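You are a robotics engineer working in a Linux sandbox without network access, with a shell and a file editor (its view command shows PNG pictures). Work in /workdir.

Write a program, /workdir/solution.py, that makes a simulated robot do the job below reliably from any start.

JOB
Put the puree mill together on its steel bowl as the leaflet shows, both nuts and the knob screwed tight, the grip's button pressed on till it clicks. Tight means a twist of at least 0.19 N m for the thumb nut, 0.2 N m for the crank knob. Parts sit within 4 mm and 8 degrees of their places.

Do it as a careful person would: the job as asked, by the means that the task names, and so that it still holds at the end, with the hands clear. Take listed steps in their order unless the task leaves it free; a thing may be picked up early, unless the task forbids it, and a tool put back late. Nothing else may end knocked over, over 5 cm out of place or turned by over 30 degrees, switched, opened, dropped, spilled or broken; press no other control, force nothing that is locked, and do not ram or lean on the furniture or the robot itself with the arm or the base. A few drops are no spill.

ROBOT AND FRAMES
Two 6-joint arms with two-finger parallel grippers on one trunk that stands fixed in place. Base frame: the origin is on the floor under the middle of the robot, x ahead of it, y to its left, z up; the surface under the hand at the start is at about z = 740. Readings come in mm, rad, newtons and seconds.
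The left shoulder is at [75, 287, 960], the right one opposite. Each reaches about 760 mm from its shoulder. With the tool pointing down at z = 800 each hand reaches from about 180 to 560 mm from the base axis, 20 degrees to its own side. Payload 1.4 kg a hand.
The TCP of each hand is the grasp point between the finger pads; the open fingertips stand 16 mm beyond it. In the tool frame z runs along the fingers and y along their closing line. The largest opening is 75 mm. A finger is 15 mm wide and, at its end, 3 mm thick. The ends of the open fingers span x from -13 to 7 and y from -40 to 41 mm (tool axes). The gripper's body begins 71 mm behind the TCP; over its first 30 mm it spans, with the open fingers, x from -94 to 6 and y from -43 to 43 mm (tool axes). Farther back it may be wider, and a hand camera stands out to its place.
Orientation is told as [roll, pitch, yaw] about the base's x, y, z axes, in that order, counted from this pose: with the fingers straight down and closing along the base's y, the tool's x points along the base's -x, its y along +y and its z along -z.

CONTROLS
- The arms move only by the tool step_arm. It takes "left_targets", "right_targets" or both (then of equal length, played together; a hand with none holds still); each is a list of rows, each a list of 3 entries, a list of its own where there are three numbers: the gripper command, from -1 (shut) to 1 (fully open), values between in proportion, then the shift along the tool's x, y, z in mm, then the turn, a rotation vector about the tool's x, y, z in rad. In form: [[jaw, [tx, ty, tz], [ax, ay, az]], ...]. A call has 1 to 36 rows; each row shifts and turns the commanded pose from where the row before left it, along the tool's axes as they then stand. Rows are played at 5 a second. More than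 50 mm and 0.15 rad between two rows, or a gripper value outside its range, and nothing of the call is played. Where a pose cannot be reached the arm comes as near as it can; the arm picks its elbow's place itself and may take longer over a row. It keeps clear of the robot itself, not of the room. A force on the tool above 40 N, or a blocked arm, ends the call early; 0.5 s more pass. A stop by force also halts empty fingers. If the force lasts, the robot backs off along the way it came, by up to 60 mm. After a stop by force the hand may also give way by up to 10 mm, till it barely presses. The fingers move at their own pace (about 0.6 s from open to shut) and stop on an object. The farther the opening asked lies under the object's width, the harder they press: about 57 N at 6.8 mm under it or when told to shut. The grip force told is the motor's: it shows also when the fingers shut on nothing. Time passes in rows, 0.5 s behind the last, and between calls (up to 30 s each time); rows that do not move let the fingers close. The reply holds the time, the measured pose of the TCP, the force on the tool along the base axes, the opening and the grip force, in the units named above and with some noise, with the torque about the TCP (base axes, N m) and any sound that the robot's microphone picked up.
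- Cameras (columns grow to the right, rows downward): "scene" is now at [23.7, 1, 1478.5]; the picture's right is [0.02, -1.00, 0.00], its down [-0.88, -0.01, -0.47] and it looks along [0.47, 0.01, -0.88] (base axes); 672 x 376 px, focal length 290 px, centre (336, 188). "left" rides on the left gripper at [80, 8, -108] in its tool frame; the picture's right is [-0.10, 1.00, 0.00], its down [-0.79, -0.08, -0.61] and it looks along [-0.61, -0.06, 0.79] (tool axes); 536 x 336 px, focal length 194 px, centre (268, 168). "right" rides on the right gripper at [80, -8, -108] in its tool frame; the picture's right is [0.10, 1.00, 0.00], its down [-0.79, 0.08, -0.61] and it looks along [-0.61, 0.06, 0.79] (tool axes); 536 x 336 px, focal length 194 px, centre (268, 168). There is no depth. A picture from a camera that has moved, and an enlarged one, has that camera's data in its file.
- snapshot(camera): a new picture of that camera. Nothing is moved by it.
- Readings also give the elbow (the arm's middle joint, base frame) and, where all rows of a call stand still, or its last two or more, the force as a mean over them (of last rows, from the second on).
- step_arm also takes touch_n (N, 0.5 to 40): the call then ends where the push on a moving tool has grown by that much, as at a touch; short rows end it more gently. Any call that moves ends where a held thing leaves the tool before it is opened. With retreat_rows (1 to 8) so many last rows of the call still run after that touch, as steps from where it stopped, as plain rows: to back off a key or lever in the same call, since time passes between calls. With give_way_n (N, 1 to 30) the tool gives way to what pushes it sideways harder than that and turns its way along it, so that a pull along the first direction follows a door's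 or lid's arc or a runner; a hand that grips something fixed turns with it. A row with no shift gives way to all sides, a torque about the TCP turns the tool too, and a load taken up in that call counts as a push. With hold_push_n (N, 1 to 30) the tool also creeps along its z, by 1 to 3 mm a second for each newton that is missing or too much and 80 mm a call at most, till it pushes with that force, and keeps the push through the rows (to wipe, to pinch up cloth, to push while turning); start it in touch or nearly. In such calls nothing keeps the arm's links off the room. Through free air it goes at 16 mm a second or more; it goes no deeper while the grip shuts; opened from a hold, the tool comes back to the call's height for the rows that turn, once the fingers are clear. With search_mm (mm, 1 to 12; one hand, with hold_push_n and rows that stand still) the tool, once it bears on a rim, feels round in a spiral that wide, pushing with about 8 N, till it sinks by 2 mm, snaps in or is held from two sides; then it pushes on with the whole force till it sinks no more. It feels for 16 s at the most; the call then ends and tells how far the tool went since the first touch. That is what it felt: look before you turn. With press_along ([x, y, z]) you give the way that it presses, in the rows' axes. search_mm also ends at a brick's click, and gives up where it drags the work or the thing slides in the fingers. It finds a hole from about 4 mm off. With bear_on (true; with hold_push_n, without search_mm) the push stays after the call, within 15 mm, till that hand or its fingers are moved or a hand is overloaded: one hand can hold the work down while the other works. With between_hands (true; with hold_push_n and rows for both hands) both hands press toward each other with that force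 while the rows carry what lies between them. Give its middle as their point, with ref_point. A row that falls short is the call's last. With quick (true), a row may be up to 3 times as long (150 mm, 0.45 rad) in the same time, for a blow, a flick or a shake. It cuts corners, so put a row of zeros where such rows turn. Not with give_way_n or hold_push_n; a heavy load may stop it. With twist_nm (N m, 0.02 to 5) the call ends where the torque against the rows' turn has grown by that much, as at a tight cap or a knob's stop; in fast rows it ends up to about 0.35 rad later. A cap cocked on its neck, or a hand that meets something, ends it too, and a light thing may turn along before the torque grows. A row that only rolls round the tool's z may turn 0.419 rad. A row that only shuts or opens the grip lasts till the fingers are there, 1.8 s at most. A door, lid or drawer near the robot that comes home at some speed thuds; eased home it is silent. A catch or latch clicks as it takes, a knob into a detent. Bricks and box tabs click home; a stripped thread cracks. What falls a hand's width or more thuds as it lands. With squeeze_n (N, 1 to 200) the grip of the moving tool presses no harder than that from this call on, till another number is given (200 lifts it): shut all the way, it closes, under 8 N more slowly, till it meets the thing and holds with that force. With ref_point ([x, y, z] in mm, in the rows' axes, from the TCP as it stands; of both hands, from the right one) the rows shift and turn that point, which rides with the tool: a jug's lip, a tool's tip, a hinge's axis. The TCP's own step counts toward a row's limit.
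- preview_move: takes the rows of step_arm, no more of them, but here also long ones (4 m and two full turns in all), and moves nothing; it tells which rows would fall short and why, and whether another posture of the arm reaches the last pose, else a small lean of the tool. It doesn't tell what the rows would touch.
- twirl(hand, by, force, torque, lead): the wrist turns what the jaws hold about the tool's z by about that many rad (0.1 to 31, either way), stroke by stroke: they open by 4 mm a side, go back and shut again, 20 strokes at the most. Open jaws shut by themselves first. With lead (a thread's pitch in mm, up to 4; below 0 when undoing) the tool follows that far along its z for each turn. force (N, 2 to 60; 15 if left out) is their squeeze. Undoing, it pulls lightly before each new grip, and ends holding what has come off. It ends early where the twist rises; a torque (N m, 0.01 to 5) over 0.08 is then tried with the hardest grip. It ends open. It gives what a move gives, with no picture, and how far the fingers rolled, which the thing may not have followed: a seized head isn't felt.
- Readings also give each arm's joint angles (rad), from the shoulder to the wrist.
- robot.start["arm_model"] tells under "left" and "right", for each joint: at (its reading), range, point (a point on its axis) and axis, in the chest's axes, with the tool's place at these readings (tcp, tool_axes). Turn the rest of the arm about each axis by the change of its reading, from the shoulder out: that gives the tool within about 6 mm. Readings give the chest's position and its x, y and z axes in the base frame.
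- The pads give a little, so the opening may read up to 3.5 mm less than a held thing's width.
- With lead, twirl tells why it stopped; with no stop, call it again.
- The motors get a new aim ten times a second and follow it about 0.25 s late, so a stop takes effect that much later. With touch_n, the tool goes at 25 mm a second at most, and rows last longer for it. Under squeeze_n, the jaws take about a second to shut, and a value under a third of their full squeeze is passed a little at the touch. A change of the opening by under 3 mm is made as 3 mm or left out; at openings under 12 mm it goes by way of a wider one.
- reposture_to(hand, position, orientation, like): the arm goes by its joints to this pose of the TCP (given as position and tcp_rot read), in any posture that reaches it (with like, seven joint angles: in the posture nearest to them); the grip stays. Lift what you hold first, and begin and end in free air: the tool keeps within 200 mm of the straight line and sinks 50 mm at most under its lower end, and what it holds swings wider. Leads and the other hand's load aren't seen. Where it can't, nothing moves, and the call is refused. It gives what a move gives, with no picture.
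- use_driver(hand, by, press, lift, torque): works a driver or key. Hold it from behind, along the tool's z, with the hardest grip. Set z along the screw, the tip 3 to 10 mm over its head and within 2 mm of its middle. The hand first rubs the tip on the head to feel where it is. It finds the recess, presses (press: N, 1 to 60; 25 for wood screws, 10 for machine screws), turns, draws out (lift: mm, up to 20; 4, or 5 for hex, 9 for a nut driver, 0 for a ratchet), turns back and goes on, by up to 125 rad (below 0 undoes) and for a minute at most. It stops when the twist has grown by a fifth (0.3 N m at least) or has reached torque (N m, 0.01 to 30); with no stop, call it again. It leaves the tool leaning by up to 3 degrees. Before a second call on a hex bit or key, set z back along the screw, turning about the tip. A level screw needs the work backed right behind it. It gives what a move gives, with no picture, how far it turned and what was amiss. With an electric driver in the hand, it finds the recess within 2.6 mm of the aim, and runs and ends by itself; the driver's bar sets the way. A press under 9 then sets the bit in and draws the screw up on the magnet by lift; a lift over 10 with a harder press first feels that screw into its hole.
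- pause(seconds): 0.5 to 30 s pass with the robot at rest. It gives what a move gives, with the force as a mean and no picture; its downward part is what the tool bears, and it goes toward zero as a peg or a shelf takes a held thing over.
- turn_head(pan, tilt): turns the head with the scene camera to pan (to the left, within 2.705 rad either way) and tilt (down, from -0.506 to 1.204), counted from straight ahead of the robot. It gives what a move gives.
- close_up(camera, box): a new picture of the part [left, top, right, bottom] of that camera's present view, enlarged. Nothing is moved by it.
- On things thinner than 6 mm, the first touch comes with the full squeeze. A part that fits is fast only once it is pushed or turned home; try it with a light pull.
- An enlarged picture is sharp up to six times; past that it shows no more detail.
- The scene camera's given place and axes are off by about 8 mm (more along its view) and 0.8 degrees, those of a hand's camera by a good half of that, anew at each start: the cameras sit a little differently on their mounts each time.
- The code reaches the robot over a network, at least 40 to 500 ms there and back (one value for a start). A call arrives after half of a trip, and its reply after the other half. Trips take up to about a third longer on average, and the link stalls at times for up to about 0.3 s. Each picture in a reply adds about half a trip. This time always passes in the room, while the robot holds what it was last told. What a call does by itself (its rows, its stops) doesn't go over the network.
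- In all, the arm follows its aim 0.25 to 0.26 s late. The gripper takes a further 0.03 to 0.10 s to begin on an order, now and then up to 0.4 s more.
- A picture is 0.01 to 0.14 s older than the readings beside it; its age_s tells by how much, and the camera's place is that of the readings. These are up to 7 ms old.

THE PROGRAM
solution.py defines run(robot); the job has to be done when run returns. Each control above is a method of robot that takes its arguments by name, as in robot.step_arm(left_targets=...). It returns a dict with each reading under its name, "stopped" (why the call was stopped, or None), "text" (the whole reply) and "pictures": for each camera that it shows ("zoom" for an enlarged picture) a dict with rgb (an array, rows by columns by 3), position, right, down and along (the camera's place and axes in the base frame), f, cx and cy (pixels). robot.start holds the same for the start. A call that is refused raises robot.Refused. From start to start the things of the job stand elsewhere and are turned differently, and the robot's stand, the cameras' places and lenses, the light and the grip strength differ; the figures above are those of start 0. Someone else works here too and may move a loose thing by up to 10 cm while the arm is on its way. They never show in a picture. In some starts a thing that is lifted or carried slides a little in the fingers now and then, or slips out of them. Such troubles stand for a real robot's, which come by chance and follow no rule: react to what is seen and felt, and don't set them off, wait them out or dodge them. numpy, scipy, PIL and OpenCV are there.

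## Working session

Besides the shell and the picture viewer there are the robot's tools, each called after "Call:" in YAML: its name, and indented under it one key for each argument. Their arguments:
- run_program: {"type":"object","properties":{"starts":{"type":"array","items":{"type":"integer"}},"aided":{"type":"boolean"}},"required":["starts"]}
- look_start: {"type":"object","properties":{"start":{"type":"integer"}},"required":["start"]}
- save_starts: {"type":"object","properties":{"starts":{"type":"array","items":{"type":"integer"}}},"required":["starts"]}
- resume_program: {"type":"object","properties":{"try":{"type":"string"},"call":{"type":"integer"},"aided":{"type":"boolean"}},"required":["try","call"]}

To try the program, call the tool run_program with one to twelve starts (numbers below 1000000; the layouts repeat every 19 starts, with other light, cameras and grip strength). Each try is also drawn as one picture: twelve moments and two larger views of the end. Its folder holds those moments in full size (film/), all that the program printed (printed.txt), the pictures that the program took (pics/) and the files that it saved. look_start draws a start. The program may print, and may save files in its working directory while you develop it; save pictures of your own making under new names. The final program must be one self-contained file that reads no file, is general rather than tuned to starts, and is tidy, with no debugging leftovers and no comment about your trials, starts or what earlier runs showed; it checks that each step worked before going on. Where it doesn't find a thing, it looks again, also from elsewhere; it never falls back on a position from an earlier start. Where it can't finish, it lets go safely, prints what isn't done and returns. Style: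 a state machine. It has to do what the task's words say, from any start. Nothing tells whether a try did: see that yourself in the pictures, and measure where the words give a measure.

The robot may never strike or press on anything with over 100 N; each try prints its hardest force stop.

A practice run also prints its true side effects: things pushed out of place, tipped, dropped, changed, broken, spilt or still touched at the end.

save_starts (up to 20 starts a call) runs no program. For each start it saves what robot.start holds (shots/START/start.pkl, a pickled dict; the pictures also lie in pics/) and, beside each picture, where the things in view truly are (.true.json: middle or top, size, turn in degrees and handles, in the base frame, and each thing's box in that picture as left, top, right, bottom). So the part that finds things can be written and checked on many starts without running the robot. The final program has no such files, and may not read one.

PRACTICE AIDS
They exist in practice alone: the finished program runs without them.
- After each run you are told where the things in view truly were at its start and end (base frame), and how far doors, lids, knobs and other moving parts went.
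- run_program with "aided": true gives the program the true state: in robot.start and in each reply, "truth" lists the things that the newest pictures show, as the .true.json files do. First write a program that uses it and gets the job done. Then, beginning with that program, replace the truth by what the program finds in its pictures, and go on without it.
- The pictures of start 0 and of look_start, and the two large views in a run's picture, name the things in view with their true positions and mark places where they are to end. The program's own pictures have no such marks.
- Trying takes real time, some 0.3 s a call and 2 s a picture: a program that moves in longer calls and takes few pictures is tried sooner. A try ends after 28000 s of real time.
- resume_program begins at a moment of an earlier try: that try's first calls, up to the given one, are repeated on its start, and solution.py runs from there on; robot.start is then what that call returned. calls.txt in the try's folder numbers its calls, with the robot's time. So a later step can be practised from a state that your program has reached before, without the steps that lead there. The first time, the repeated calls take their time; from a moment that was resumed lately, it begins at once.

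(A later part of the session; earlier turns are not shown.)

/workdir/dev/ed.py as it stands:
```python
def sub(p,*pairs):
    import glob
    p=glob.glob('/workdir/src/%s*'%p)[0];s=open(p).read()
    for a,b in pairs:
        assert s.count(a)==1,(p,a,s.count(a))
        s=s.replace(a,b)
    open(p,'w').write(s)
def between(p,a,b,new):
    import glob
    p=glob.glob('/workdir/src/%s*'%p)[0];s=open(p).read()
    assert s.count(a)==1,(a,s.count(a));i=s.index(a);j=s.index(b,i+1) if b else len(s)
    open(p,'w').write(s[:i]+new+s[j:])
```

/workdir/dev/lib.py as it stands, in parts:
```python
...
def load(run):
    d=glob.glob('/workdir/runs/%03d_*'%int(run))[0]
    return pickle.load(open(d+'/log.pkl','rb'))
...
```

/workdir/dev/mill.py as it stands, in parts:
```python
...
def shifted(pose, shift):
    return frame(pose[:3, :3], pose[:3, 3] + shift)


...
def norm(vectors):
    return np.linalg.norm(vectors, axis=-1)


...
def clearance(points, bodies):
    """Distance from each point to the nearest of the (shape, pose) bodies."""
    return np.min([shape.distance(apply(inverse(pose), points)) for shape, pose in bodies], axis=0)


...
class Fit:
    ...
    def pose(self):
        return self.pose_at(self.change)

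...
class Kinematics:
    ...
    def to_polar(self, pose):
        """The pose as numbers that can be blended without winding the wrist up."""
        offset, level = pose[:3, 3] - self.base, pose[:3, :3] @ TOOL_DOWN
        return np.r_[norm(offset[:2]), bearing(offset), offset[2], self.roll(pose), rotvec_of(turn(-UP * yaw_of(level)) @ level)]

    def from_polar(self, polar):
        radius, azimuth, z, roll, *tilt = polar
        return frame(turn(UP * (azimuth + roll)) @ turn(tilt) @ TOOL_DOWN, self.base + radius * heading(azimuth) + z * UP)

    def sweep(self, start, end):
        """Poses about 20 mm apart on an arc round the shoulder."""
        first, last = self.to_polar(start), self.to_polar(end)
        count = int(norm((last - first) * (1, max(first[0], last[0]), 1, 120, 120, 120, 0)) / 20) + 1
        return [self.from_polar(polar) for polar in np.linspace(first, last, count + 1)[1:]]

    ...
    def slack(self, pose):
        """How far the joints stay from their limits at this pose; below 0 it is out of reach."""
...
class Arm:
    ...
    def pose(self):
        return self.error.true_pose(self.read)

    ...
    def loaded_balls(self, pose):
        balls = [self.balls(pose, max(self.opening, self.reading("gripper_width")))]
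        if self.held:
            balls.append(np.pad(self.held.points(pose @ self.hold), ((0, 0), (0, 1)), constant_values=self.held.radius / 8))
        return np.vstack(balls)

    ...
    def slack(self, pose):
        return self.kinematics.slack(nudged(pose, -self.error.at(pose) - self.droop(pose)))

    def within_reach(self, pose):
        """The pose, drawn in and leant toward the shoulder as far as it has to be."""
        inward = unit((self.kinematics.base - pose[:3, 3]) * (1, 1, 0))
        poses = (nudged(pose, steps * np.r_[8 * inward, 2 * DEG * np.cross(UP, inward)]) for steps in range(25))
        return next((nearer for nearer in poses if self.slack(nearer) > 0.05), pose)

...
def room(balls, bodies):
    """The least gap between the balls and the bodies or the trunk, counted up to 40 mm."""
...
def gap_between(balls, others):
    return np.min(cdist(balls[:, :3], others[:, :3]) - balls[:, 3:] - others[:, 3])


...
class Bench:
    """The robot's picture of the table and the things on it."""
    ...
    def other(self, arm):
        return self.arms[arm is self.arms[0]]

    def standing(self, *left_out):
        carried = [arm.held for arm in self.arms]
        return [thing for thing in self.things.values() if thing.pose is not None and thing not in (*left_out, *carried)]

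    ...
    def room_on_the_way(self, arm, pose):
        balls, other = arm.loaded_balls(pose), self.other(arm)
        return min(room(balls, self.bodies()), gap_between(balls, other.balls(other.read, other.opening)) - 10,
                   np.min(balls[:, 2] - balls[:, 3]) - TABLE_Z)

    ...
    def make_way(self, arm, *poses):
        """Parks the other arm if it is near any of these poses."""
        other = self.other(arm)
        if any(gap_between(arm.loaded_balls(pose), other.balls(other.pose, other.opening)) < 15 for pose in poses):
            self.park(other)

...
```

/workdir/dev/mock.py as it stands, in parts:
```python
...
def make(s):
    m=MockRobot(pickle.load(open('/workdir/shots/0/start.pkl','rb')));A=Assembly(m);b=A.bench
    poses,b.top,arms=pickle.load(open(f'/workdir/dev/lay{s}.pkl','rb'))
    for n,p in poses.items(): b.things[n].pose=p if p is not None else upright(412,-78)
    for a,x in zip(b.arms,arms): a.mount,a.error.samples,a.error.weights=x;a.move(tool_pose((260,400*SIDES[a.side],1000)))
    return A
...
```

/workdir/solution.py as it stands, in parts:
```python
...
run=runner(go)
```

```bash
cd /workdir && cat src/20_table.py src/30_shapes.py src/40_fit.py src/45_census.py
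```

```text
# ---------------------------------------------------------------- pictures and the table map

class View:
    """A picture with its camera's pose and lens."""

    def __init__(self, picture, pose=None):
        self.rgb = np.asarray(picture["rgb"], np.uint8)
        self.f = picture["f"]
        self.centre = np.array([picture["cx"], picture["cy"]]) - 0.5
        self.size = np.array(self.rgb.shape[1::-1])
        axes = np.column_stack([picture["right"], picture["down"], picture["along"]])
        self.told_pose = frame(Rotation.from_matrix(axes).as_matrix(), picture["position"])
        self.pose = self.told_pose if pose is None else pose
        self.matched = None
        self.edge_cache = {}

    def smooth(self):
        return blurred(self.rgb.astype(np.float32), 0.7)

    def edge_maps(self, step, border):
        """The strength of edges in each of eight directions, in cells of step pixels and with an empty border."""
        if (step, border) not in self.edge_cache:
            small = cv2.resize(self.smooth, None, fx=1 / step, fy=1 / step, interpolation=cv2.INTER_AREA)
            across, down = (cv2.Sobel(small, cv2.CV_32F, *order) / 8 for order in ((1, 0), (0, 1)))
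            slopes = [norm(across * float(np.cos(angle)) + down * float(np.sin(angle))) for angle in np.arange(8) * np.pi / 8]
            self.edge_cache[step, border] = [
                np.pad(edge_strength(np.maximum(slopes[i] - slopes[i - 4], 0), small.mean(axis=2)), border) for i in range(8)]
        return self.edge_cache[step, border]

    def project(self, points, pose=None):
        local = apply(inverse(self.pose if pose is None else pose), points)
        return self.centre + self.f * local[..., :2] / np.maximum(local[..., 2:], 1.0)

    def rays(self, pixels, pose=None):
        flat = (np.asarray(pixels, float) - self.centre) / self.f
        rotation = (self.pose if pose is None else pose)[:3, :3]
        return flat @ rotation[:, :2].T + rotation[:, 2]

    def on_level(self, pixels, z=TABLE_Z, pose=None):
        eye = (self.pose if pose is None else pose)[:3, 3]
        rays = self.rays(pixels, pose)
        return eye + rays * (z - eye[2]) / rays[..., 2:]

    def shows(self, pixels, border=0):
        return np.all((pixels >= border) & (pixels <= self.size - 1 - border), axis=-1)

    def from_above(self, corner, shape, z=TABLE_Z):
        """The picture laid on a level, 1 mm a cell (rows along x), and the cells it covers."""
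        back = inverse(self.pose)
        lens = np.array([[self.f, 0, self.centre[0]], [0, self.f, self.centre[1]], [0, 0, 1]])
        warp = lens @ np.column_stack([back[:3, 1], back[:3, 0], apply(back, [*corner, z])])
        flags = cv2.INTER_LINEAR | cv2.WARP_INVERSE_MAP
        size = (int(shape[1]), int(shape[0]))
        covered = cv2.warpPerspective(np.full(self.rgb.shape[:2], 255, np.uint8), warp, size, flags=flags)
        depth = warp[2, 0] * np.arange(size[0]) + warp[2, 1] * np.arange(size[1])[:, None] + warp[2, 2]
        return cv2.warpPerspective(self.rgb, warp, size, flags=flags), (covered == 255) & (depth > 0)


def edge_strength(slope, brightness):
    """From 0 for grain to 1 for a clear edge."""
    ratio = (slope / (2.0 + 0.03 * brightness)) ** 2
    return ratio / (1 + ratio)


def log_colours(rgb, sigma=1.0):
    return np.log(blurred(rgb.astype(np.float32), sigma) + 4)


def greenness(logs):
    return logs[..., 1] - 0.5 * (logs[..., 0] + logs[..., 2])


def speckle(rgb, covered):
    """The fine grain of the green table top at even contrast, and where it is seen."""
    logs = log_colours(rgb)
    grey = logs.mean(axis=2)
    bare = covered & (greenness(logs) > 0.07) & (np.abs(grey - blurred(grey, 2.3)) < 0.09)
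    bare = cv2.erode(bare.astype(np.float32), np.ones((5, 5), np.uint8))

    def local_mean(values, sigma):
        return blurred(values * bare, sigma) / np.maximum(blurred(bare, sigma), 1e-3)

    grain = grey - local_mean(grey, 3.5)
    return np.clip(grain / np.sqrt(local_mean(grain ** 2, 8) + 1e-6), -2.5, 2.5) * bare, bare


class TableMap:
    """The table top seen from above; it locates any camera that sees enough of it."""

    CORNER = np.array([0, -900])
    SHAPE = np.array([1000, 1800])

    def __init__(self, views):
        grain, count = np.zeros((2, *self.SHAPE), np.float32)
        for view in views:
            part, bare = speckle(*view.from_above(self.CORNER, self.SHAPE))
            grain += part
            count += bare
        self.grain = grain / np.maximum(count, 1)
        self.bare = count > 0

    def matches(self, view, reach, half, spacing):
        """Pixels of the view and the table points that they show, sought within reach."""
        eye = view.pose[:3, 3]
        span = np.clip(2.2 * (eye[2] - TABLE_Z), 200, 480)
        border = half + reach
        low = np.maximum(eye[:2] - span - self.CORNER, border).astype(int)
        high = np.minimum(eye[:2] + span - self.CORNER, self.SHAPE - border - 1).astype(int)
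        grain, bare = speckle(*view.from_above(self.CORNER + low, high - low))
        filled = cv2.blur(bare, (2 * half + 1, 2 * half + 1))
        seen, true = [], []
        for row, col in itertools.product(*(range(half, n - half, spacing) for n in grain.shape)):
            if filled[row, col] < 0.75:
                continue
            r, c = low + (row, col)
            score = cv2.matchTemplate(self.grain[r - border:r + border + 1, c - border:c + border + 1],
                                      grain[row - half:row + half + 1, col - half:col + half + 1], cv2.TM_CCORR)
            i, j = np.unravel_index(score.argmax(), score.shape)
            if 0 < min(i, j) and max(i, j) < 2 * reach and score[i, j] > 0.22 * (2 * half + 1) ** 2:
                offset = (i + peak_offset(*score[i - 1:i + 2, j]), j + peak_offset(*score[i, j - 1:j + 2]))
                seen.append([*(self.CORNER + (r, c)), TABLE_Z])
                true.append([*(self.CORNER + (r, c) + offset - reach), TABLE_Z])
        return view.project(np.reshape(seen, (-1, 3))), np.reshape(true, (-1, 3))

    def locate(self, view, reach):
        """Corrects view.pose; returns the matched pixels and points, or None with the pose kept."""
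        guess = view.pose
        spacing = int(np.clip((guess[2, 3] - TABLE_Z) / 12, 8, 20))
        for stage in range(3):
            pixels, points = self.matches(view, 4, 14, spacing) if stage else self.matches(view, reach, 18, spacing + 8)
            if len(points) < 10:
                break
            warp, agree = cv2.findHomography(view.on_level(pixels)[:, :2], points[:, :2], cv2.RANSAC, 0.9 if stage else 2)
            if warp is None or agree.sum() < 10:
                break
            pixels, points = pixels[agree.ravel() > 0], points[agree.ravel() > 0]
            fit = least_squares(lambda x: (view.project(points, nudged(view.pose, x)) - pixels).ravel(),
                                np.zeros(6), loss="soft_l1", f_scale=0.3, x_scale=[1, 1, 1, .005, .005, .005])
            view.pose = nudged(view.pose, fit.x)
            if stage and agree.sum() >= 25 and agree.mean() > 0.5 and norm(fit.x[:3]) < 1.5:
                return pixels, points
        view.pose = guess
        return None


# ---------------------------------------------------------------- shapes

class Outline:
    """Signed distance to a flat polygon, looked up in a grid."""

    MARGIN = 12.0

    def __init__(self, polygon, holes=()):
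        polygon = np.array(polygon, float)
        self.low = polygon.min(axis=0) - self.MARGIN
        self.high = polygon.max(axis=0) + self.MARGIN
        self.cell = max(0.2, np.max(self.high - self.low) / 1200)
        inside = np.zeros(np.ceil((self.high - self.low) / self.cell).astype(int)[::-1] + 1, np.uint8)
        for points, value in [(polygon, 1)] + [(hole, 0) for hole in holes]:
            corners = np.round((np.array(points) - self.low) / self.cell * 16).astype(np.int32)
            cv2.fillPoly(inside, [corners], value, shift=4)
        self.grid = self.cell * (cv2.distanceTransform(1 - inside, cv2.DIST_L2, 5)
                                 - cv2.distanceTransform(inside, cv2.DIST_L2, 5) + inside)

    def distance(self, points):
        near = np.clip(points, self.low, self.high)
        cells = np.round((near - self.low) / self.cell).astype(int)
        return self.grid[cells[:, 1], cells[:, 0]] + norm(points - near)


def ring_points(radius, centre=(0, 0), count=48, start=0.0, end=2 * np.pi):
    angles = np.linspace(start, end, count + 1)
    return np.column_stack([np.cos(angles), np.sin(angles)]) * radius + centre


def rectangle(x0, x1, y0, y1, rounding=0.0):
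    corners = [(x1 - rounding, y1 - rounding), (x0 + rounding, y1 - rounding),
               (x0 + rounding, y0 + rounding), (x1 - rounding, y0 + rounding)]
    points = np.vstack([ring_points(rounding, corner, 5 if rounding else 0, i * np.pi / 2, (i + 1) * np.pi / 2)
                        for i, corner in enumerate(corners)])
    return np.vstack([points, points[:1]])


class Shape:
    """A rigid thing as solids, which hide and collide, and as the edges that pictures show of it."""

    def __init__(self):
        self.solids, self.cones = [], []
        self.points, self.tangents = np.zeros((2, 0, 3))

    def lathe(self, profile, centre=(0, 0)):
        """A solid turned about an upright axis; the profile is a list of (radius, height)."""
        outline = Outline([(r or -3.0, z) for r, z in profile])
        self.solids.append(lambda p: outline.distance(np.column_stack([norm(p[:, :2] - centre), p[:, 2]])))
        return self

    def prism(self, polygon, low, high, holes=(), axes=(0, 1, 2)):
        outline = Outline(polygon, holes)

        def distance(points):
            flat = outline.distance(points[:, axes[:2]])
            along = np.maximum(low - points[:, axes[2]], points[:, axes[2]] - high)
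            return np.where((flat > 0) & (along > 0), np.hypot(flat, along), np.maximum(flat, along))

        self.solids.append(distance)
        return self

    def edge(self, line, z=None, spacing=None):
        """An edge along a list of points, which are (x, y) if the level z is given."""
        line = np.array(line, float)
        if z is not None:
            line = np.column_stack([line, np.broadcast_to(z, len(line))])
        lengths = np.r_[0, np.cumsum(norm(np.diff(line, axis=0)))]
        spacing = spacing or np.clip(lengths[-1] / 100, 0.5, 2.0)
        marks = np.arange(spacing / 2, lengths[-1], spacing)
        points = np.column_stack([np.interp(marks, lengths, values) for values in line.T])
        tangents = unit(np.diff(line, axis=0))[np.searchsorted(lengths, marks) - 1]
        self.points, self.tangents = np.vstack([self.points, points]), np.vstack([self.tangents, tangents])
        return self

    def rings(self, *rings, centre=(0, 0)):
        for radius, z in rings:
            self.edge(ring_points(radius, centre, 180), z)
        return self

    def flank(self, *profile, centre=(0, 0)):
        """A turned surface whose contour shows as an edge."""
        self.cones += [(np.array(centre, float), *a, *b) for a, b in zip(profile, profile[1:])]
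        return self

    def reach(self):
        return norm(self.points).max()

    def distance(self, points):
        return np.min([solid(points) for solid in self.solids], axis=0)

    def edges_from(self, eye):
        points, tangents = [self.points], [self.tangents]
        for centre, r0, z0, r1, z1 in self.cones:
            offset = eye[:2] - centre
            cosine = (r0 + (r1 - r0) * (eye[2] - z0) / (z1 - z0)) / norm(offset)
            count = int(np.clip(abs(z1 - z0) / 0.5, 1, 40))
            share = (np.arange(count)[:, None] + 0.5) / count
            for side in (-1, 1) if abs(cosine) < 0.95 else ():
                outward = heading(bearing(offset) + side * np.arccos(cosine))
                start, end = (np.r_[centre, z] + r * outward for r, z in ((r0, z0), (r1, z1)))
                points.append(start + share * (end - start))
                tangents.append(np.tile(unit(end - start), (count, 1)))
        return np.vstack(points), np.vstack(tangents)


def clearance(points, bodies):
    """Distance from each point to the nearest of the (shape, pose) bodies."""
    return np.min([shape.distance(apply(inverse(pose), points)) for shape, pose in bodies], axis=0)


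def in_sight(points, eye, bodies, swell=-0.1):
    """Which points no body hides from the eye, if the bodies were thicker by swell."""
    rays, ranges = unit(eye - points), np.minimum(norm(eye - points) - 25, 400)
    travelled = np.full(len(points), 0.7)
    seen = np.ones(len(points), bool)
    active = np.arange(len(points))
    while len(active):
        room = clearance(points[active] + rays[active] * travelled[active, None], bodies)
        seen[active[room < swell]] = False
        travelled[active] += np.maximum(room, 0.6)
        active = active[(room >= swell) & (travelled[active] < ranges[active])]
    return seen


# ---------------------------------------------------------------- fitting shapes to pictures

class EdgeTrack:
    """The edges of some bodies as one view shows them, and the picture's edges near them."""

    def __init__(self, view, bodies, others=()):
        eye = view.pose[:3, 3]
        points, tangents = [], []
        for shape, pose in bodies:
            local_points, local_tangents = shape.edges_from(apply(inverse(pose), eye))
            points.append(apply(pose, local_points))
            tangents.append(local_tangents @ pose[:3, :3].T)
        points, tangents = np.vstack(points), np.vstack(tangents)
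        keep = view.shows(view.project(points), 3) & ((points - eye) @ view.pose[:3, 2] > 20)
        keep[keep] = in_sight(points[keep], eye, [*bodies, *others])
        self.view, self.points, self.tangents = view, points[keep], tangents[keep]
        self.scale = view.f / max(np.median((points - eye) @ view.pose[:3, 2]), 30)
        self.pixels = self.normals = self.offsets = self.strengths = None

    def place(self, motion):
        points = apply(motion, self.points)
        self.pixels = self.view.project(points)
        along = unit(self.view.project(points + 0.1 * self.tangents @ motion[:3, :3].T) - self.pixels)
        self.normals = along[:, ::-1] * (1, -1)

    def shift_scores(self, motion, step, radius):
        """How much edge the points meet under each shift in the picture, by up to radius steps of so many pixels."""
        self.place(motion)
        maps, size = self.view.edge_maps(step, radius), 2 * radius + 1
        sectors = np.round(np.arctan2(self.normals[:, 1], self.normals[:, 0]) / (np.pi / 8)).astype(int) % 8
        cells = np.round((self.pixels + 0.5) / step - 0.5).astype(int)
        inside = np.flatnonzero(np.all((cells >= 0) & (cells + size <= maps[0].shape[::-1]), axis=1))
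        stride = len(inside) // 250 + 1
        scores = np.zeros((size, size), np.float32)
        for sector, (col, row) in zip(sectors[inside[::stride]].tolist(), cells[inside[::stride]].tolist()):
            scores += maps[sector][row:row + size, col:col + size]
        return scores * stride

    def scan(self, motion, radius):
        """Notes the picture's edges that cross each point's normal within so many pixels."""
        self.place(motion)
        steps = np.arange(-np.ceil(radius) - 2, np.ceil(radius) + 2.1, 0.5)
        along = self.normals[:, ::-1] * (1, -1)
        lines = []
        for side in (-1.5, 0, 1.5):
            spots = ((self.pixels + side * along)[:, None] + self.normals[:, None] * steps[:, None]).astype(np.float32)
            lines.append(cv2.remap(self.view.smooth, spots, None, cv2.INTER_CUBIC, borderMode=cv2.BORDER_REPLICATE))
        colours = np.mean(lines, axis=0)
        slope = norm(colours[:, 2:] - colours[:, :-2])
        crosswise = norm(lines[2] - lines[0])[:, 2:-2] / 3
        before, at, after = slope[:, :-2], slope[:, 1:-1], slope[:, 2:]
        peaks = (at >= before) & (at > after) & (at > 0.4 * ndimage.maximum_filter1d(at, 13, axis=1))
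        self.offsets = steps[2:-2] + 0.5 * np.clip(peak_offset(before, at, after), -1, 1)
        self.strengths = peaks * edge_strength(np.maximum(at - 1.5 * crosswise, 0), colours[:, 2:-2].mean(axis=2))

    def travel(self, motion):
        return np.sum((self.view.project(apply(motion, self.points)) - self.pixels) * self.normals, axis=1)

    def pull(self, motion, tolerance):
        """For each point, the way to its likeliest edge in pixels and how much that counts."""
        gaps = self.offsets - self.travel(motion)[:, None]
        weights = self.strengths * np.exp(-0.5 * (gaps / tolerance) ** 2)
        best = (np.arange(len(gaps)), weights.argmax(axis=1))
        return gaps[best], weights[best]


class Fit:
    """The pose at which a group of shapes best matches the edges in some views.

    shapes are (shape, pose within the group); spread gives the expected error of the guess along and about
    its own axes; others are bodies that may be in the way.
    """

    EDGE_NOISE = 1.5

    def __init__(self, shapes, guess, views, spread, others=()):
        self.shapes, self.guess, self.views, self.others = shapes, guess, views, others
        self.spread = np.maximum(spread, 1e-6)
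        self.change = np.zeros(6)
        self.score, self.seen = 0.0, 0
        self.covariance = np.diag(self.spread ** 2)
        self.refine(self.search())

    @property
    def pose(self):
        return self.pose_at(self.change)

    def pose_at(self, change):
        return self.guess @ frame(turn(change[3:]), change[:3])

    def tracks(self):
        bodies = [(shape, self.pose @ place) for shape, place in self.shapes]
        tracks = [EdgeTrack(view, bodies, self.others) for view in self.views]
        return [track for track in tracks if len(track.points) >= 8], inverse(self.pose)

    def search(self):
        """Tries poses on a grid that spans twice the spread; returns the grid's pitch."""
        size = max(norm(apply(place, shape.points)).max() for shape, place in self.shapes)
        pitch = float(np.clip(size / 50, 0.7, 2.0))
        steps = np.array([pitch] * 3 + [2 * pitch / size] * 3)
        marks = [step * np.arange(-count, count + 1) for step, count in zip(steps, np.round(2 * self.spread / steps))]
        shifts = np.array(list(itertools.product(*marks[:3])))
        best, best_change, tracks = 0.0, self.change, None
        for rotation in itertools.product(*marks[3:]):
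            if tracks is None or norm(rotation - self.change[3:]) > 0.35:
                self.change = np.r_[0, 0, 0, rotation]
                tracks, back = self.tracks()
            motion = self.pose_at(np.r_[0, 0, 0, rotation]) @ back
            total = np.zeros(len(shifts))
            for track in tracks:
                step = max(1, round(pitch * track.scale))
                radius = int(norm(shifts[0]) * track.scale / step / 4 + 1) * 5
                middle = apply(motion, track.points.mean(axis=0))
                cells = (track.view.project(middle + shifts @ self.guess[:3, :3].T) - track.view.project(middle)) / step
                total += ndimage.map_coordinates(track.shift_scores(motion, step, radius), radius + cells.T[::-1], order=1)
            total *= 1 - 0.02 * (norm(shifts / self.spread[:3]) ** 2 + norm(rotation / self.spread[3:]) ** 2)
            if total.max() > best:
                best, best_change = total.max(), np.r_[shifts[total.argmax()], rotation]
        self.change = best_change
        return pitch

    def refine(self, tolerance):
        for stage in ((1.0, 1.0, 0.7, 0.7, 0.5, 0.35), (0.25, 0.1, 0.0, 0.0)):
            tracks, back = self.tracks()
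            if not tracks:
                return
            for track in tracks:
                track.scan(np.eye(4), 2.5 * (0.8 + stage[0] * tolerance * track.scale))
            for share in stage:
                weights = self.improve(tracks, back, share * tolerance)
        self.score, self.seen = weights.mean(), len(weights)

    def improve(self, tracks, back, tolerance):
        """One weighted least-squares step toward the edges."""
        information, gradient = np.eye(6), -self.change / self.spread
        motion, all_weights = self.pose @ back, []
        for track in tracks:
            gaps, weights = track.pull(motion, 0.8 + tolerance * track.scale)
            slopes = np.column_stack([track.travel(self.pose_at(self.change + step) @ back)
                                      for step in np.diag(1e-3 * self.spread)])
            slopes = (slopes - track.travel(motion)[:, None]) / (1e-3 * self.EDGE_NOISE)
            information += slopes.T @ (slopes * weights[:, None])
            gradient += slopes.T @ (gaps * weights) / self.EDGE_NOISE
            all_weights.append(weights)
        self.change = self.change + np.linalg.solve(information, gradient) * self.spread
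        self.covariance = np.linalg.inv(information) * np.outer(self.spread, self.spread)
        return np.concatenate(all_weights)


# ---------------------------------------------------------------- finding things on the table

class Overview:
    """What one camera shows on the table, from a wide picture and enlarged tiles of it."""

    CELL = 2

    def __init__(self, wide, tiles):
        self.wide, self.tiles, self.eye = wide, tiles, wide.pose[:3, 3]
        rgb, covered = wide.from_above(TableMap.CORNER, TableMap.SHAPE)
        for tile in tiles:
            sharp, inside = tile.from_above(TableMap.CORNER, TableMap.SHAPE)
            rgb[inside] = sharp[inside]
        logs = log_colours(rgb)[::self.CELL, ::self.CELL]
        self.green = covered[::self.CELL, ::self.CELL] & (greenness(logs) > 0.07) & (logs[..., 1] > logs[..., 0])
        patches = ndimage.label(ndimage.binary_opening(ndimage.median_filter(self.green, 3), iterations=3))[0]
        bare = patches == 1 + np.argmax(np.bincount(patches.ravel(), minlength=2)[1:])
        self.top = np.zeros(bare.shape, np.uint8)
        if bare.any():
            cv2.fillConvexPoly(self.top, cv2.convexHull(cv2.findNonZero(bare.astype(np.uint8))), 1)
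        self.colours = self.sort_colours(logs, bare)
        self.unexplained = cv2.erode(self.top, np.ones((11, 11), np.uint8))
        self.bodies = []

    @staticmethod
    def sort_colours(logs, bare):
        """A mask for each colour, judged against the table's own colour nearby."""
        sums = np.dstack([logs, np.ones(bare.shape, np.float32)]) * bare[..., None]
        sums = cv2.blur(sums, (91, 91)) + 0.05 * cv2.blur(sums, (401, 401))
        table = sums[..., :3] / (sums[..., 3:] + 1e-9)
        light = (logs - table).mean(axis=2)
        warm, yellow = -np.moveaxis(np.diff(logs - table), 2, 0)
        neutral = (warm - yellow > 0.13) & (warm < 0.3) & (yellow < 0)
        return {"white": neutral & (light > 0.1), "steel": neutral & (light > -0.6), "black": neutral & (light < -0.5),
                "red": (warm > 0.7) & (yellow < 0.4), "brass": (warm > 0.2) & (yellow > 0.5),
                "wood": (np.abs(warm - 0.42) < 0.15) & (np.abs(yellow - 0.23) < 0.15)}

    def outline(self, points):
        """The polygon of cells, as columns and rows, that a body with these points hides."""
        drop = np.maximum(self.eye[2] - points[:, 2:], 30)
        spots = self.eye + (points - self.eye) * (self.eye[2] - TABLE_Z) / drop
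        return cv2.convexHull(np.round((spots[:, :2] - TableMap.CORNER)[:, ::-1] / self.CELL).astype(np.int32))[:, 0]

    def account_for(self, shape, pose):
        self.bodies.append((shape, pose))
        outline = self.outline(apply(pose, shape.points))
        cv2.polylines(cv2.fillConvexPoly(self.unexplained, outline, 0), [outline], True, 0, 2)

    def hides(self, part, pose):
        others = [body for body in self.bodies if norm(body[1][:3, 3] - pose[:3, 3]) > 15]
        return in_sight(part.points(pose), self.eye, others, 2).mean() < 0.8

    def match_outline(self, part, pose, evidence, box, area):
        """Shifts the pose to where the part's outline covers most evidence in the box; returns score and pose."""
        outline = self.outline(apply(pose, part.face))
        low = outline.min(axis=0) - 4
        size = (outline.max(axis=0) + 5 - low)[::-1]
        inside = cv2.fillConvexPoly(np.zeros(size, np.float32), outline - low, 1)
        band = cv2.dilate(inside, None, iterations=4) - cv2.dilate(inside, None)
        first = np.maximum([span.start for span in box] - size // 2, 0)
        last = [span.stop for span in box] + size // 2
        scores = cv2.filter2D(evidence[first[0]:last[0], first[1]:last[1]], -1,
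                              inside / area - 0.5 * band / band.sum(), borderType=cv2.BORDER_CONSTANT)
        cells = first + np.unravel_index(scores.argmax(), scores.shape) - low[::-1] - size // 2
        scale = self.CELL * (1 - part.face[:, 2].min() / (self.eye[2] - TABLE_Z))
        return scores.max(), shifted(pose, np.r_[scale * cells, 0])

    def likely_poses(self, part, z):
        """Where the part may stand, going by its colour and outline; the likeliest first."""
        own = self.colours[part.colour] & (self.unexplained > 0)
        evidence = np.pad(own.astype(np.float32) - self.green, (0, 150))
        found = []
        for box in ndimage.find_objects(ndimage.label(ndimage.binary_closing(own, iterations=2))[0]):
            pose = upright(*(TableMap.CORNER + [self.CELL * (span.start + span.stop) / 2 for span in box]), z)
            area = cv2.contourArea(self.outline(apply(pose, part.face))) + 20
            if own[box].sum() < 0.06 * area:
                continue
            for yaws in np.arange(0, part.period or 0.1, 15 * DEG), np.linspace(-1, 1, 7) * 9 * DEG:
                score, pose = max((self.match_outline(part, pose @ spun(yaw), evidence, box, area)
                                   for yaw in yaws), key=lambda match: match[0])
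            found.append((score, pose))
        found.sort(key=lambda match: -match[0])
        poses = []
        for score, pose in found:
            if score > 0.5 * found[0][0] and all(norm(pose[:2, 3] - other[:2, 3]) > part.radius for other in poses):
                poses.append(pose)
        trace("likely", part.name, [round(float(score), 2) for score, _ in found[:4]])
        return poses[:3]

    def views_of(self, points):
        shares = [tile.shows(tile.project(points), 5).mean() for tile in self.tiles]
        if max(shares) == 1:
            return [self.tiles[np.argmax(shares)]]
        return [tile for tile, share in zip(self.tiles, shares) if share > 0.1] if sum(shares) > 0.8 else [self.wide]

    def find(self, part, z=TABLE_Z):
        """The pose at which the part stands on the table, or None."""
        middle = frame(position=(-24 if part.name == "crank" else 0, 0, 0))
        reach = 1.5 + 0.04 * part.radius
        spread = (reach, reach, 0, 0, 0, part.period * (0.25 if part.period > np.pi else 0.03))
        fits = [Fit([(part.shape, middle)], pose @ inverse(middle), self.views_of(part.points(pose)), spread, self.bodies)
                for pose in self.likely_poses(part, z)]
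        trace("find", part.name, [(round(float(fit.score), 2), fit.seen) for fit in fits])
        fits = [fit for fit in fits if part.matches(fit)]
        return max(fits, key=lambda fit: fit.score).pose @ middle if fits else None
```

View /workdir/start0/pics/000_scene.png

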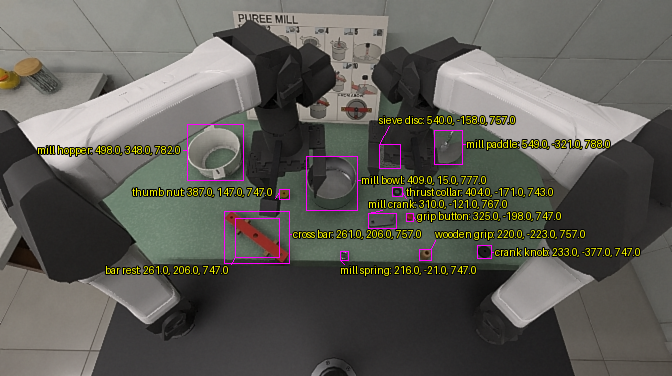

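```bash
cd /workdir && ls dev dev/old && grep -n -i -A22 "class.*Pickler\|def checkpoint\|def save_state" dev/old/exp2.py | head -80; cat solution.py | head -40; python3 - <<'E'
import json,glob
print(json.dumps(json.load(open(glob.glob('/workdir/shots/0/pics/*scene*.true.json')[0])))[:1500])
E
```

```text
dev:
__pycache__
a.txt
b.txt
base.py
ed.py
lay20.pkl
lay21.pkl
lay22.pkl
lay23.pkl
lay24.pkl
lay25.pkl
lay26.pkl
lay27.pkl
lay28.pkl
lay29.pkl
lay30.pkl
lay31.pkl
lay32.pkl
lay33.pkl
lay34.pkl
lay35.pkl
lay36.pkl
lay37.pkl
lay38.pkl
lib.py
mill.py
mock.py
old
prep.py
t1.py
why.py

dev/old:
dims.py
exp.py
exp2.py
found20.pkl
found21.pkl
found22.pkl
found23.pkl
found24.pkl
found25.pkl
found26.pkl
found27.pkl
found28.pkl
found29.pkl
found30.pkl
found31.pkl
found32.pkl
found33.pkl
found34.pkl
found35.pkl
found36.pkl
found37.pkl
found38.pkl
hist.py
mock.py
reg0.py
reg1.py
reg2.py
sv.py
t1.py
t10.py
t11.py
t12.py
t13.py
t14.py
t15.py
t16.py
t17.py
t18.py
t19.py
t2.py
t20.py
t21.py
t3.py
t4.py
t5.py
t6.py
t7.py
t8.py
t9.py
tp20.pkl
tp21.pkl
tp22.pkl
tp23.pkl
tp24.pkl
tp25.pkl
tp26.pkl
tp27.pkl
tp28.pkl
tp29.pkl
tp30.pkl
tp31.pkl
tp32.pkl
tp33.pkl
tp34.pkl
tp35.pkl
tp36.pkl
tp37.pkl
tp38.pkl
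wall.py
19:    class Pk(pickle.Pickler):
20-        def persistent_id(s,o): return ids.get(id(o))
21-    with open(name,'wb') as f: Pk(f).dump(obj)
22-def undump(name,robot=None):
23-    start=pickle.load(open('/workdir/shots/0/start.pkl','rb'))
24-    b=Bench(types.SimpleNamespace(start=start));d=shape_ids(b);d.update(robot=robot,fixtures=b.fixtures)
25:    class Up(pickle.Unpickler):
26-        def persistent_load(s,i): return d[i]
27-    for k,v in d.items():
28-        if isinstance(v,Shape): v.name=k
29-    return Up(open(name,'rb')).load()
30-def ncalls(robot): return robot.base+sum(e[0] not in('note','start') for e in robot.log)
31:def checkpoint(bench,tag):
32-    n=ncalls(bench.robot);dump((n,bench),bench,f'ck_{tag}.pkl');print('== checkpoint',tag,'call',n)
33-def restore(robot,run,tag):
34-    robot.base,bench=undump(glob.glob('/workdir/runs/%03d_*'%run)[0]+f'/ck_{tag}.pkl',robot);return bench
35-def from_truth(bench,i):
36-    sys.path.insert(0,'/workdir');from lay import things
37-    for t in things(i):
38-        if t['name'] not in NAMES: continue
39-        p=bench.parts[NAMES[t['name']]]
40-        if p.pose is not None: p=bench.parts['second nut']
41-        p.pose=upright(*t['centre'][:2],t['foot_top_z'][0],t['yaw']*DEG)@frame(position=(-25*(p.name=='crank'),0,0))
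42-    for p in bench.parts.values():
43-        vs=sorted(bench.tiles,key=lambda v:np.abs(v.project(p.pose[:3,3])/v.size-.5).max())[:1]
44-        p.pose=bench.fit(p,vs,(8,8,0,0,0,.05)).pose
45-def truth(r,*names):
46-    return [(t['name'],t['centre'],t['yaw'],t['tilt'],t['foot_top_z']) for t in r.get('truth',[]) if NAMES.get(t['name']) in names]
47-def last_truth(robot,*names):
48-    for e in robot.log[::-1]:
49-        if e[2] and truth(e[2],*names): return truth(e[2],*names)
50-def runner(go):
51-    def run(robot):
52-        robot=Log(robot);robot.base=0;box=[]
53-        try: go(robot,box)
import sys; sys.path.insert(0,'/workdir/dev')
from exp2 import *
def go(robot,box):
    mill.trace=lambda *a:0
    b=Bench(robot);box.append(b);sights=b.map_table();L,R=b.arms
    for rnd in (0,1):
        o=Overview(b.scene,b.tiles);o.account_for(trunk_shape(),I4)
        for n,p in b.parts.items():
            if rnd==0 and n=='paddle': break
            p.pose=shifted(b.parts['bar'].pose,-14*UP) if n=='rest' else o.find(p,740+14*(n=='bar'))
            if p.pose is not None: o.account_for(*p.body)
        if rnd==0: b.scale_map(sights)
    part=b.parts['bowl'];print(part.pose[:3,3]);S=upright(440,135)
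    g,seat=choose(b,L,part,[S@upright(0,0,0,a) for a in ALL_ROUND[::2]],(12,24,36));pick(b,L,part,g)
    T=seat@g;b.travel(L,shifted(T,20*UP));L.look(b.table);L.move(shifted(T,-6*UP),pace=4);release(b,L,seat,60,20)
run=runner(go)
{"time_s": 0.0, "things": [{"name": "mill bowl", "centre": [409.0, 15.0, 777.0], "size": [132.0, 132.0, 74.0], "yaw": -110.0, "tilt": 0, "foot_top_z": [740.0, 814.0], "box": [306, 156, 357, 210]}, {"name": "mill hopper", "centre": [498.0, 348.0, 782.0], "size": [200.0, 144.0, 84.0], "yaw": -159.0, "tilt": 0, "foot_top_z": [740.0, 824.0], "box": [187, 124, 243, 180]}, {"name": "sieve disc", "centre": [540.0, -158.0, 757.0], "size": [112.0, 112.0, 35.0], "yaw": 81.0, "tilt": 0, "foot_top_z": [740.0, 775.0], "box": [379, 144, 400, 168]}, {"name": "mill paddle", "centre": [549.0, -321.0, 788.0], "size": [106.0, 106.0, 96.0], "yaw": -41.0, "tilt": 0, "foot_top_z": [740.0, 836.0], "box": [434, 130, 462, 164]}, {"name": "mill spring", "centre": [216.0, -21.0, 747.0], "size": [19.0, 18.0, 15.0], "yaw": 135.0, "tilt": 0, "foot_top_z": [740.0, 755.0], "box": [340, 251, 348, 260]}, {"name": "thrust collar", "centre": [404.0, -171.0, 743.0], "size": [26.0, 26.0, 6.0], "yaw": 120.0, "tilt": 0, "foot_top_z": [740.0, 746.0], "box": [392, 187, 402, 196]}, {"name": "cross bar", "centre": [261.0, 206.0, 757.0], "size": [200.0, 26.0, 6.0], "yaw": -125.0, "tilt": 0, "foot_top_z": [754.0, 760.0], "box": [224, 211, 289, 263]}, {"name": "mill crank", "centre": [310.0, -121.0, 767.0], "size": [70.0, 22.0, 54.0], "yaw": -83.0, "tilt": 0, "foot_top_z": [740.0, 794.0], "box": [368, 213, 396, 228]}, {"name": "wooden grip", "centre": [220.0, -223.0, 757.0], "size": [24.0, 23.0, 34.0], "yaw": -119.0, "til
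```

```bash
cd /workdir/dev && python3 - <<'E'
from lib import *
for s in range(20,39):
    poses,top,arms=pickle.load(open(f'lay{s}.pkl','rb'))
    print(s,s%19,' '.join(f"{n[:4]}{'' if 'nut' not in n else 'N'}:{p[0,3]:.0f},{p[1,3]:.0f}" for n,p in poses.items() if p is not None and n not in('rest',)))
E
```

```text
20 1 leaf:800,24 hopp:490,292 bar:354,162 bowl:513,12 disc:543,-212 padd:451,-374 cran:508,153 leftN:406,39 righN:613,-78 knob:273,-175 coll:310,-12 grip:342,-86 butt:472,-100 spri:364,-203
21 2 leaf:802,-3 hopp:511,217 bar:309,194 bowl:453,-73 disc:536,-305 padd:423,-472 cran:286,-219 leftN:588,-4 righN:302,-131 knob:399,-253 coll:359,52 grip:273,-339 butt:291,-283 spri:340,-20
22 3 leaf:854,-113 hopp:602,189 bar:433,134 bowl:514,-78 disc:623,-252 padd:548,-439 cran:628,37 leftN:354,92 righN:356,-45 knob:326,-187 coll:437,-392 grip:401,-107 butt:627,-340 spri:408,-171
23 4 leaf:811,-11 hopp:546,204 bar:354,143 bowl:563,-27 disc:577,-203 padd:516,-352 cran:419,-449 leftN:422,-127 righN:354,-175 knob:436,-215 coll:366,-74 grip:630,-325 butt:484,-498 spri:327,-21
24 5 leaf:810,31 hopp:637,415 bar:339,348 bowl:459,122 disc:555,-70 padd:445,-348 cran:340,-223 leftN:332,208 righN:314,17 knob:259,-35 coll:269,357 grip:315,-87 butt:322,-130 spri:374,-90
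25 6 leaf:862,33 hopp:574,309 bar:367,207 bowl:548,9 disc:577,-172 padd:579,-415 cran:338,69 leftN:388,-33 righN:452,-347 knob:633,-295 coll:479,-292 grip:367,-349 butt:456,-182 spri:413,109
26 7 leaf:737,30 hopp:455,195 bar:264,218 bowl:489,-13 disc:466,-194 padd:231,-384 cran:231,-221 leftN:213,88 righN:338,-112 knob:285,-276 coll:383,-398 grip:467,-315 butt:362,20 spri:281,-94
27 8 leaf:817,-123 hopp:581,214 bar:391,55 bowl:588,-39 disc:480,-218 padd:443,-438 cran:589,-171 leftN:315,-41 righN:330,-209 knob:443,-86 coll:332,81 grip:365,-318 butt:333,-388 spri:362,203
28 9 leaf:833,-153 hopp:537,157 bar:392,138 bowl:512,-65 disc:601,-259 padd:545,-515 cran:457,-238 leftN:620,-30 righN:333,-81 knob:373,-19 coll:416,-380 grip:324,-188 butt:381,-435 spri:632,-110
29 10 leaf:735,-59 hopp:461,196 bar:294,126 bowl:365,-77 disc:595,-428 padd:344,-556 cran:422,-303 leftN:233,-152 righN:286,-196 knob:333,-340 coll:558,-145 grip:386,-399 butt:215,-338 spri:223,-280
30 11 leaf:745,-12 hopp:471,287 bar:311,270 bowl:496,3 disc:511,-178 padd:543,-335 cran:272,-104 leftN:261,112 righN:339,-85 knob:337,-1 coll:210,112 grip:227,9 butt:357,-160 spri:311,-243
31 12 leaf:747,19 hopp:447,325 bar:294,188 bowl:455,54 disc:351,-150 padd:616,-284 cran:328,-299 leftN:522,177 righN:206,155 knob:271,49 coll:198,245 grip:542,-129 butt:205,-141 spri:341,-20
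32 13 leaf:843,-178 hopp:592,149 bar:391,139 bowl:583,-84 disc:503,-235 padd:626,-475 cran:299,-376 leftN:319,135 righN:347,-84 knob:355,-271 coll:466,-107 grip:475,-467 butt:414,-292
33 14 leaf:817,28 hopp:540,242 bar:380,256 bowl:522,25 disc:485,-145 padd:508,-414 cran:368,-124 leftN:288,75 righN:302,-107 knob:384,-282 coll:311,136 grip:652,-225 butt:541,-276 spri:453,-239
34 15 leaf:830,27 hopp:559,251 bar:338,57 bowl:547,-46 disc:544,-226 padd:457,-511 cran:424,-253 leftN:453,73 righN:419,-12 knob:379,-332 coll:369,-122 grip:542,-386 butt:424,-109 spri:573,85
35 16 leaf:877,158 hopp:563,451 bar:409,356 bowl:590,130 disc:632,-101 padd:550,-354 cran:356,-58 leftN:530,271 righN:383,157 knob:441,-140 coll:298,215 grip:515,-36 butt:312,-37 spri:458,18
36 17 leaf:758,96 hopp:506,314 bar:240,172 bowl:441,100 disc:528,-103 padd:496,-276 cran:292,-285 leftN:317,429 righN:376,302 knob:223,-174 coll:350,-63 grip:325,-164 butt:395,-221 spri:341,356
37 18 leaf:849,73 hopp:645,487 bar:411,384 bowl:580,191 disc:601,-56 padd:476,-285 cran:502,36 leftN:555,315 righN:356,42 knob:653,61 coll:456,163 grip:439,210 butt:411,84 spri:501,349
38 0 leaf:779,80 hopp:499,347 bar:263,204 bowl:412,13 disc:545,-160 padd:554,-324 cran:310,-100 leftN:516,169 righN:389,145 knob:236,-381 coll:407,-173 grip:224,-226 butt:329,-201 spri:219,-23
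```

```bash
cd /workdir/dev && python3 - <<'E'
from ed import *
between('60','    def route(self, arm, goal):','    def make_way(','''    def route(self, arm, goal):
        """Poses that lead up, over and down to the goal with room to spare, or None."""
        start, kinematics = arm.pose, arm.kinematics
        ends = [(pose[:2, 3], min(self.room_on_the_way(arm, pose) - 2, 3)) for pose in (start, goal)]

        def through(*corners):
            return [pose for a, b in zip(corners, corners[1:]) if not np.allclose(a, b) for pose in kinematics.sweep(a, b)]

        def free(*corners):
            return all(self.room_on_the_way(arm, pose) > min(16, *(gap + 0.3 * max(norm(pose[:2, 3] - end) - 5, 0)
                                                                    for end, gap in ends))
                       and arm.slack(pose) > 0 for pose in through(*corners)[::-1])

        def climbs(pose, level):
            tops = (shifted(pose, rise * UP) for rise in np.arange(level - pose[2, 3], 0, -10))
            top = next((top for top in tops if arm.slack(top) > 0.05), pose)
            radius, azimuth, _, *turned = kinematics.to_polar(pose)
            for back, swerve in ((0, 0), (90, 0), (180, 0), (40, 0.2), (40, -0.2)):
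                polar = (max(radius - back, min(radius, 210)), azimuth + swerve, level, *turned)
                corners = (pose, top, arm.within_reach(kinematics.from_polar(polar)))
                if free(*corners):
                    yield corners

        for level in max(start[2, 3], goal[2, 3]) + np.arange(0, 300, 35):
            ups, downs = [], []
            for up, down in itertools.zip_longest(climbs(start, level), climbs(goal, level)):
                ups, downs = ups + [up] * bool(up), downs + [down] * bool(down)
                if ups and downs and free(ups[-1][-1], downs[-1][-1]):
                    return through(*ups[-1], *downs[-1][::-1])[::-2][::-1] or [goal]
        return None

''')
E
cat > why.py <<'E'
from mock import *
_route=Bench.route
def what(b,arm,pose):
    balls,o=arm.loaded_balls(pose),b.other(arm)
    d={t.name:np.min(clearance(balls[:,:3],[t.body])-balls[:,3]) for t in b.standing()}
    d.update(trunk=room(balls,[]),arm=gap_between(balls,o.balls(o.read,o.opening))-10,table=np.min(balls[:,2]-balls[:,3])-740)
    n=min(d,key=d.get);return f'{n} {d[n]:.0f} s{arm.slack(pose):.2f}'
def route(b,arm,goal):
    r=_route(b,arm,goal)
    if r is None:
        k=arm.kinematics;print('no route',arm.side,arm.held and arm.held.name,k.to_polar(arm.pose),'->',k.to_polar(goal),'other',b.other(arm).kinematics.to_polar(b.other(arm).pose))
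        print([what(b,arm,p) for p in [arm.pose]+k.sweep(arm.pose,goal)]);print(out);sys.exit()
    return r
Bench.route=route
A=make(int(sys.argv[1]));A.run(State.CHOOSE);print(out)
E
(python3 why.py 23; python3 why.py 32; python3 why.py 29) > a.txt 2>&1 & (python3 why.py 28; python3 why.py 35; python3 why.py 36) > b.txt 2>&1; wait; cat a.txt b.txt
```

```text
no route right None [245.38  -1.37 985.66   0.15  -0.06  -0.03   0.  ] -> [ 191.79    0.75 1006.94   -0.05    0.     -0.73    0.  ] other [427.56  -0.96 899.04  -0.35   0.2   -0.01   0.  ]
['trunk 40 s0.24', 'trunk 40 s0.26', 'trunk 40 s0.28', 'trunk 40 s0.30', 'trunk 40 s0.32', 'trunk 40 s0.34', 'trunk 40 s0.36', 'trunk 40 s0.37', 'trunk 40 s0.39', 'trunk 40 s0.41', 'trunk 40 s0.42', 'trunk 40 s0.44', 'trunk 40 s0.45', 'trunk 40 s0.47', 'trunk 40 s0.48', 'trunk 40 s0.50', 'trunk 40 s0.51', 'trunk 40 s0.52', 'arm 26 s0.54', 'arm 9 s0.55', 'arm -6 s0.56', 'arm -17 s0.57', 'arm -20 s0.58', 'arm -12 s0.59', 'arm -7 s0.60', 'arm -6 s0.61', 'arm 2 s0.62', 'arm 5 s0.63']
['R:spring>395,-300', 'R:collar>440,-285', 'L:lnut>395,300', 'R:rnut>410,-345']
no route left None [268.98  -0.9  990.35   0.01   0.01  -0.72  -0.  ] -> [358.25  -0.37 790.9   -1.29  -0.    -0.21   0.  ] other [383.33   0.71 933.8    0.77   0.    -0.     0.  ]
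['trunk 40 s0.79', 'trunk 40 s0.78', 'arm 32 s0.78', 'arm 23 s0.79', 'arm 15 s0.80', 'arm 4 s0.82', 'arm -5 s0.84', 'arm -9 s0.86', 'arm -15 s0.89', 'arm -15 s0.91', 'arm -12 s0.90', 'arm -1 s0.89', 'arm 7 s0.88', 'arm 18 s0.87', 'arm 23 s0.86', 'arm 26 s0.85', 'bar 26 s0.85', 'bar 16 s0.83']
['R:spring>380,-330', 'R:rnut>440,-345', 'R:paddle>530,-375']
no route right crank [402.72   0.06 804.98  -0.27  -0.    -0.21   0.  ] -> [392.03   0.82 955.46   0.68  -0.    -0.21  -0.  ] other [288.95  -0.9  995.32   0.03   0.    -0.73   0.  ]
['table 18 s0.86', 'table 27 s0.83', 'table 35 s0.81', 'trunk 40 s0.79', 'trunk 40 s0.76', 'trunk 40 s0.74', 'trunk 40 s0.71', 'right nut 35 s0.68', 'hopper 30 s0.65', 'hopper 11 s0.62', 'hopper -7 s0.59', 'hopper -8 s0.56', 'hopper -7 s0.53', 'bar -5 s0.49', 'paddle -6 s0.46', 'paddle -6 s0.42', 'paddle 1 s0.38', 'paddle 2 s0.34', 'arm 5 s0.31']
['L:lnut>395,315(c8 l46 r-1.4,-0.6)']
['R:rnut>395,-315', 'R:knob>470,-315', 'R:spring>350,-270(c8 l46 r0.8,0.7)', 'L:bar>410,330', 'L:lnut>395,255', 'R:grip(c7 l-12 r-1.5,1.7)']
no route right crank [429.1    0.64 804.24  -1.92   0.     0.    -0.  ] -> [406.     0.91 954.5    1.57   0.     0.     0.  ] other [198.4   -0.73 995.14   0.02   0.    -0.73   0.  ]
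['hopper 9 s0.33', 'hopper 10 s0.48', 'hopper 12 s0.63', 'hopper 13 s0.63', 'hopper 13 s0.59', 'hopper 8 s0.56', 'hopper 4 s0.52', 'hopper 0 s0.49', 'hopper -1 s0.45', 'hopper -3 s0.42', 'hopper -7 s0.39', 'hopper -9 s0.37', 'hopper -9 s0.34', 'hopper -9 s0.32', 'hopper -9 s0.30', 'hopper -9 s0.29', 'bar -8 s0.27', 'bar -7 s0.26', 'bar -1 s0.25', 'right nut 5 s0.25', 'right nut 10 s0.24', 'paddle 12 s0.23', 'paddle 3 s0.23', 'paddle 1 s0.22', 'paddle 10 s0.22']
['R:disc>395,-300', 'R:rnut>485,-270', 'L:knob>335,285', 'R:button>455,-210', 'R:crank(c7 l0 r-1.9,1.6)']
no route right None [288.13   0.09 800.47   0.96  -0.    -0.63   0.  ] -> [202.97   0.75 998.5   -0.04  -0.    -0.73   0.  ] other [439.68  -1.03 828.2   -0.02  -0.02   0.01  -0.  ]
['grip 15 s0.60', 'arm 13 s0.57', 'arm 10 s0.54', 'arm 2 s0.52', 'arm -9 s0.50', 'arm -16 s0.49', 'arm -21 s0.48', 'arm -27 s0.48', 'arm -24 s0.48', 'arm -14 s0.49', 'arm -7 s0.51', 'arm 2 s0.53', 'arm 0 s0.55', 'arm 3 s0.58', 'arm 9 s0.62', 'arm 19 s0.65', 'arm 30 s0.68']
['R:collar>395,-300', 'L:rnut>305,-45', 'R:rnut>425,-345', 'R:knob>365,-345', 'R:grip>350,-270']
```

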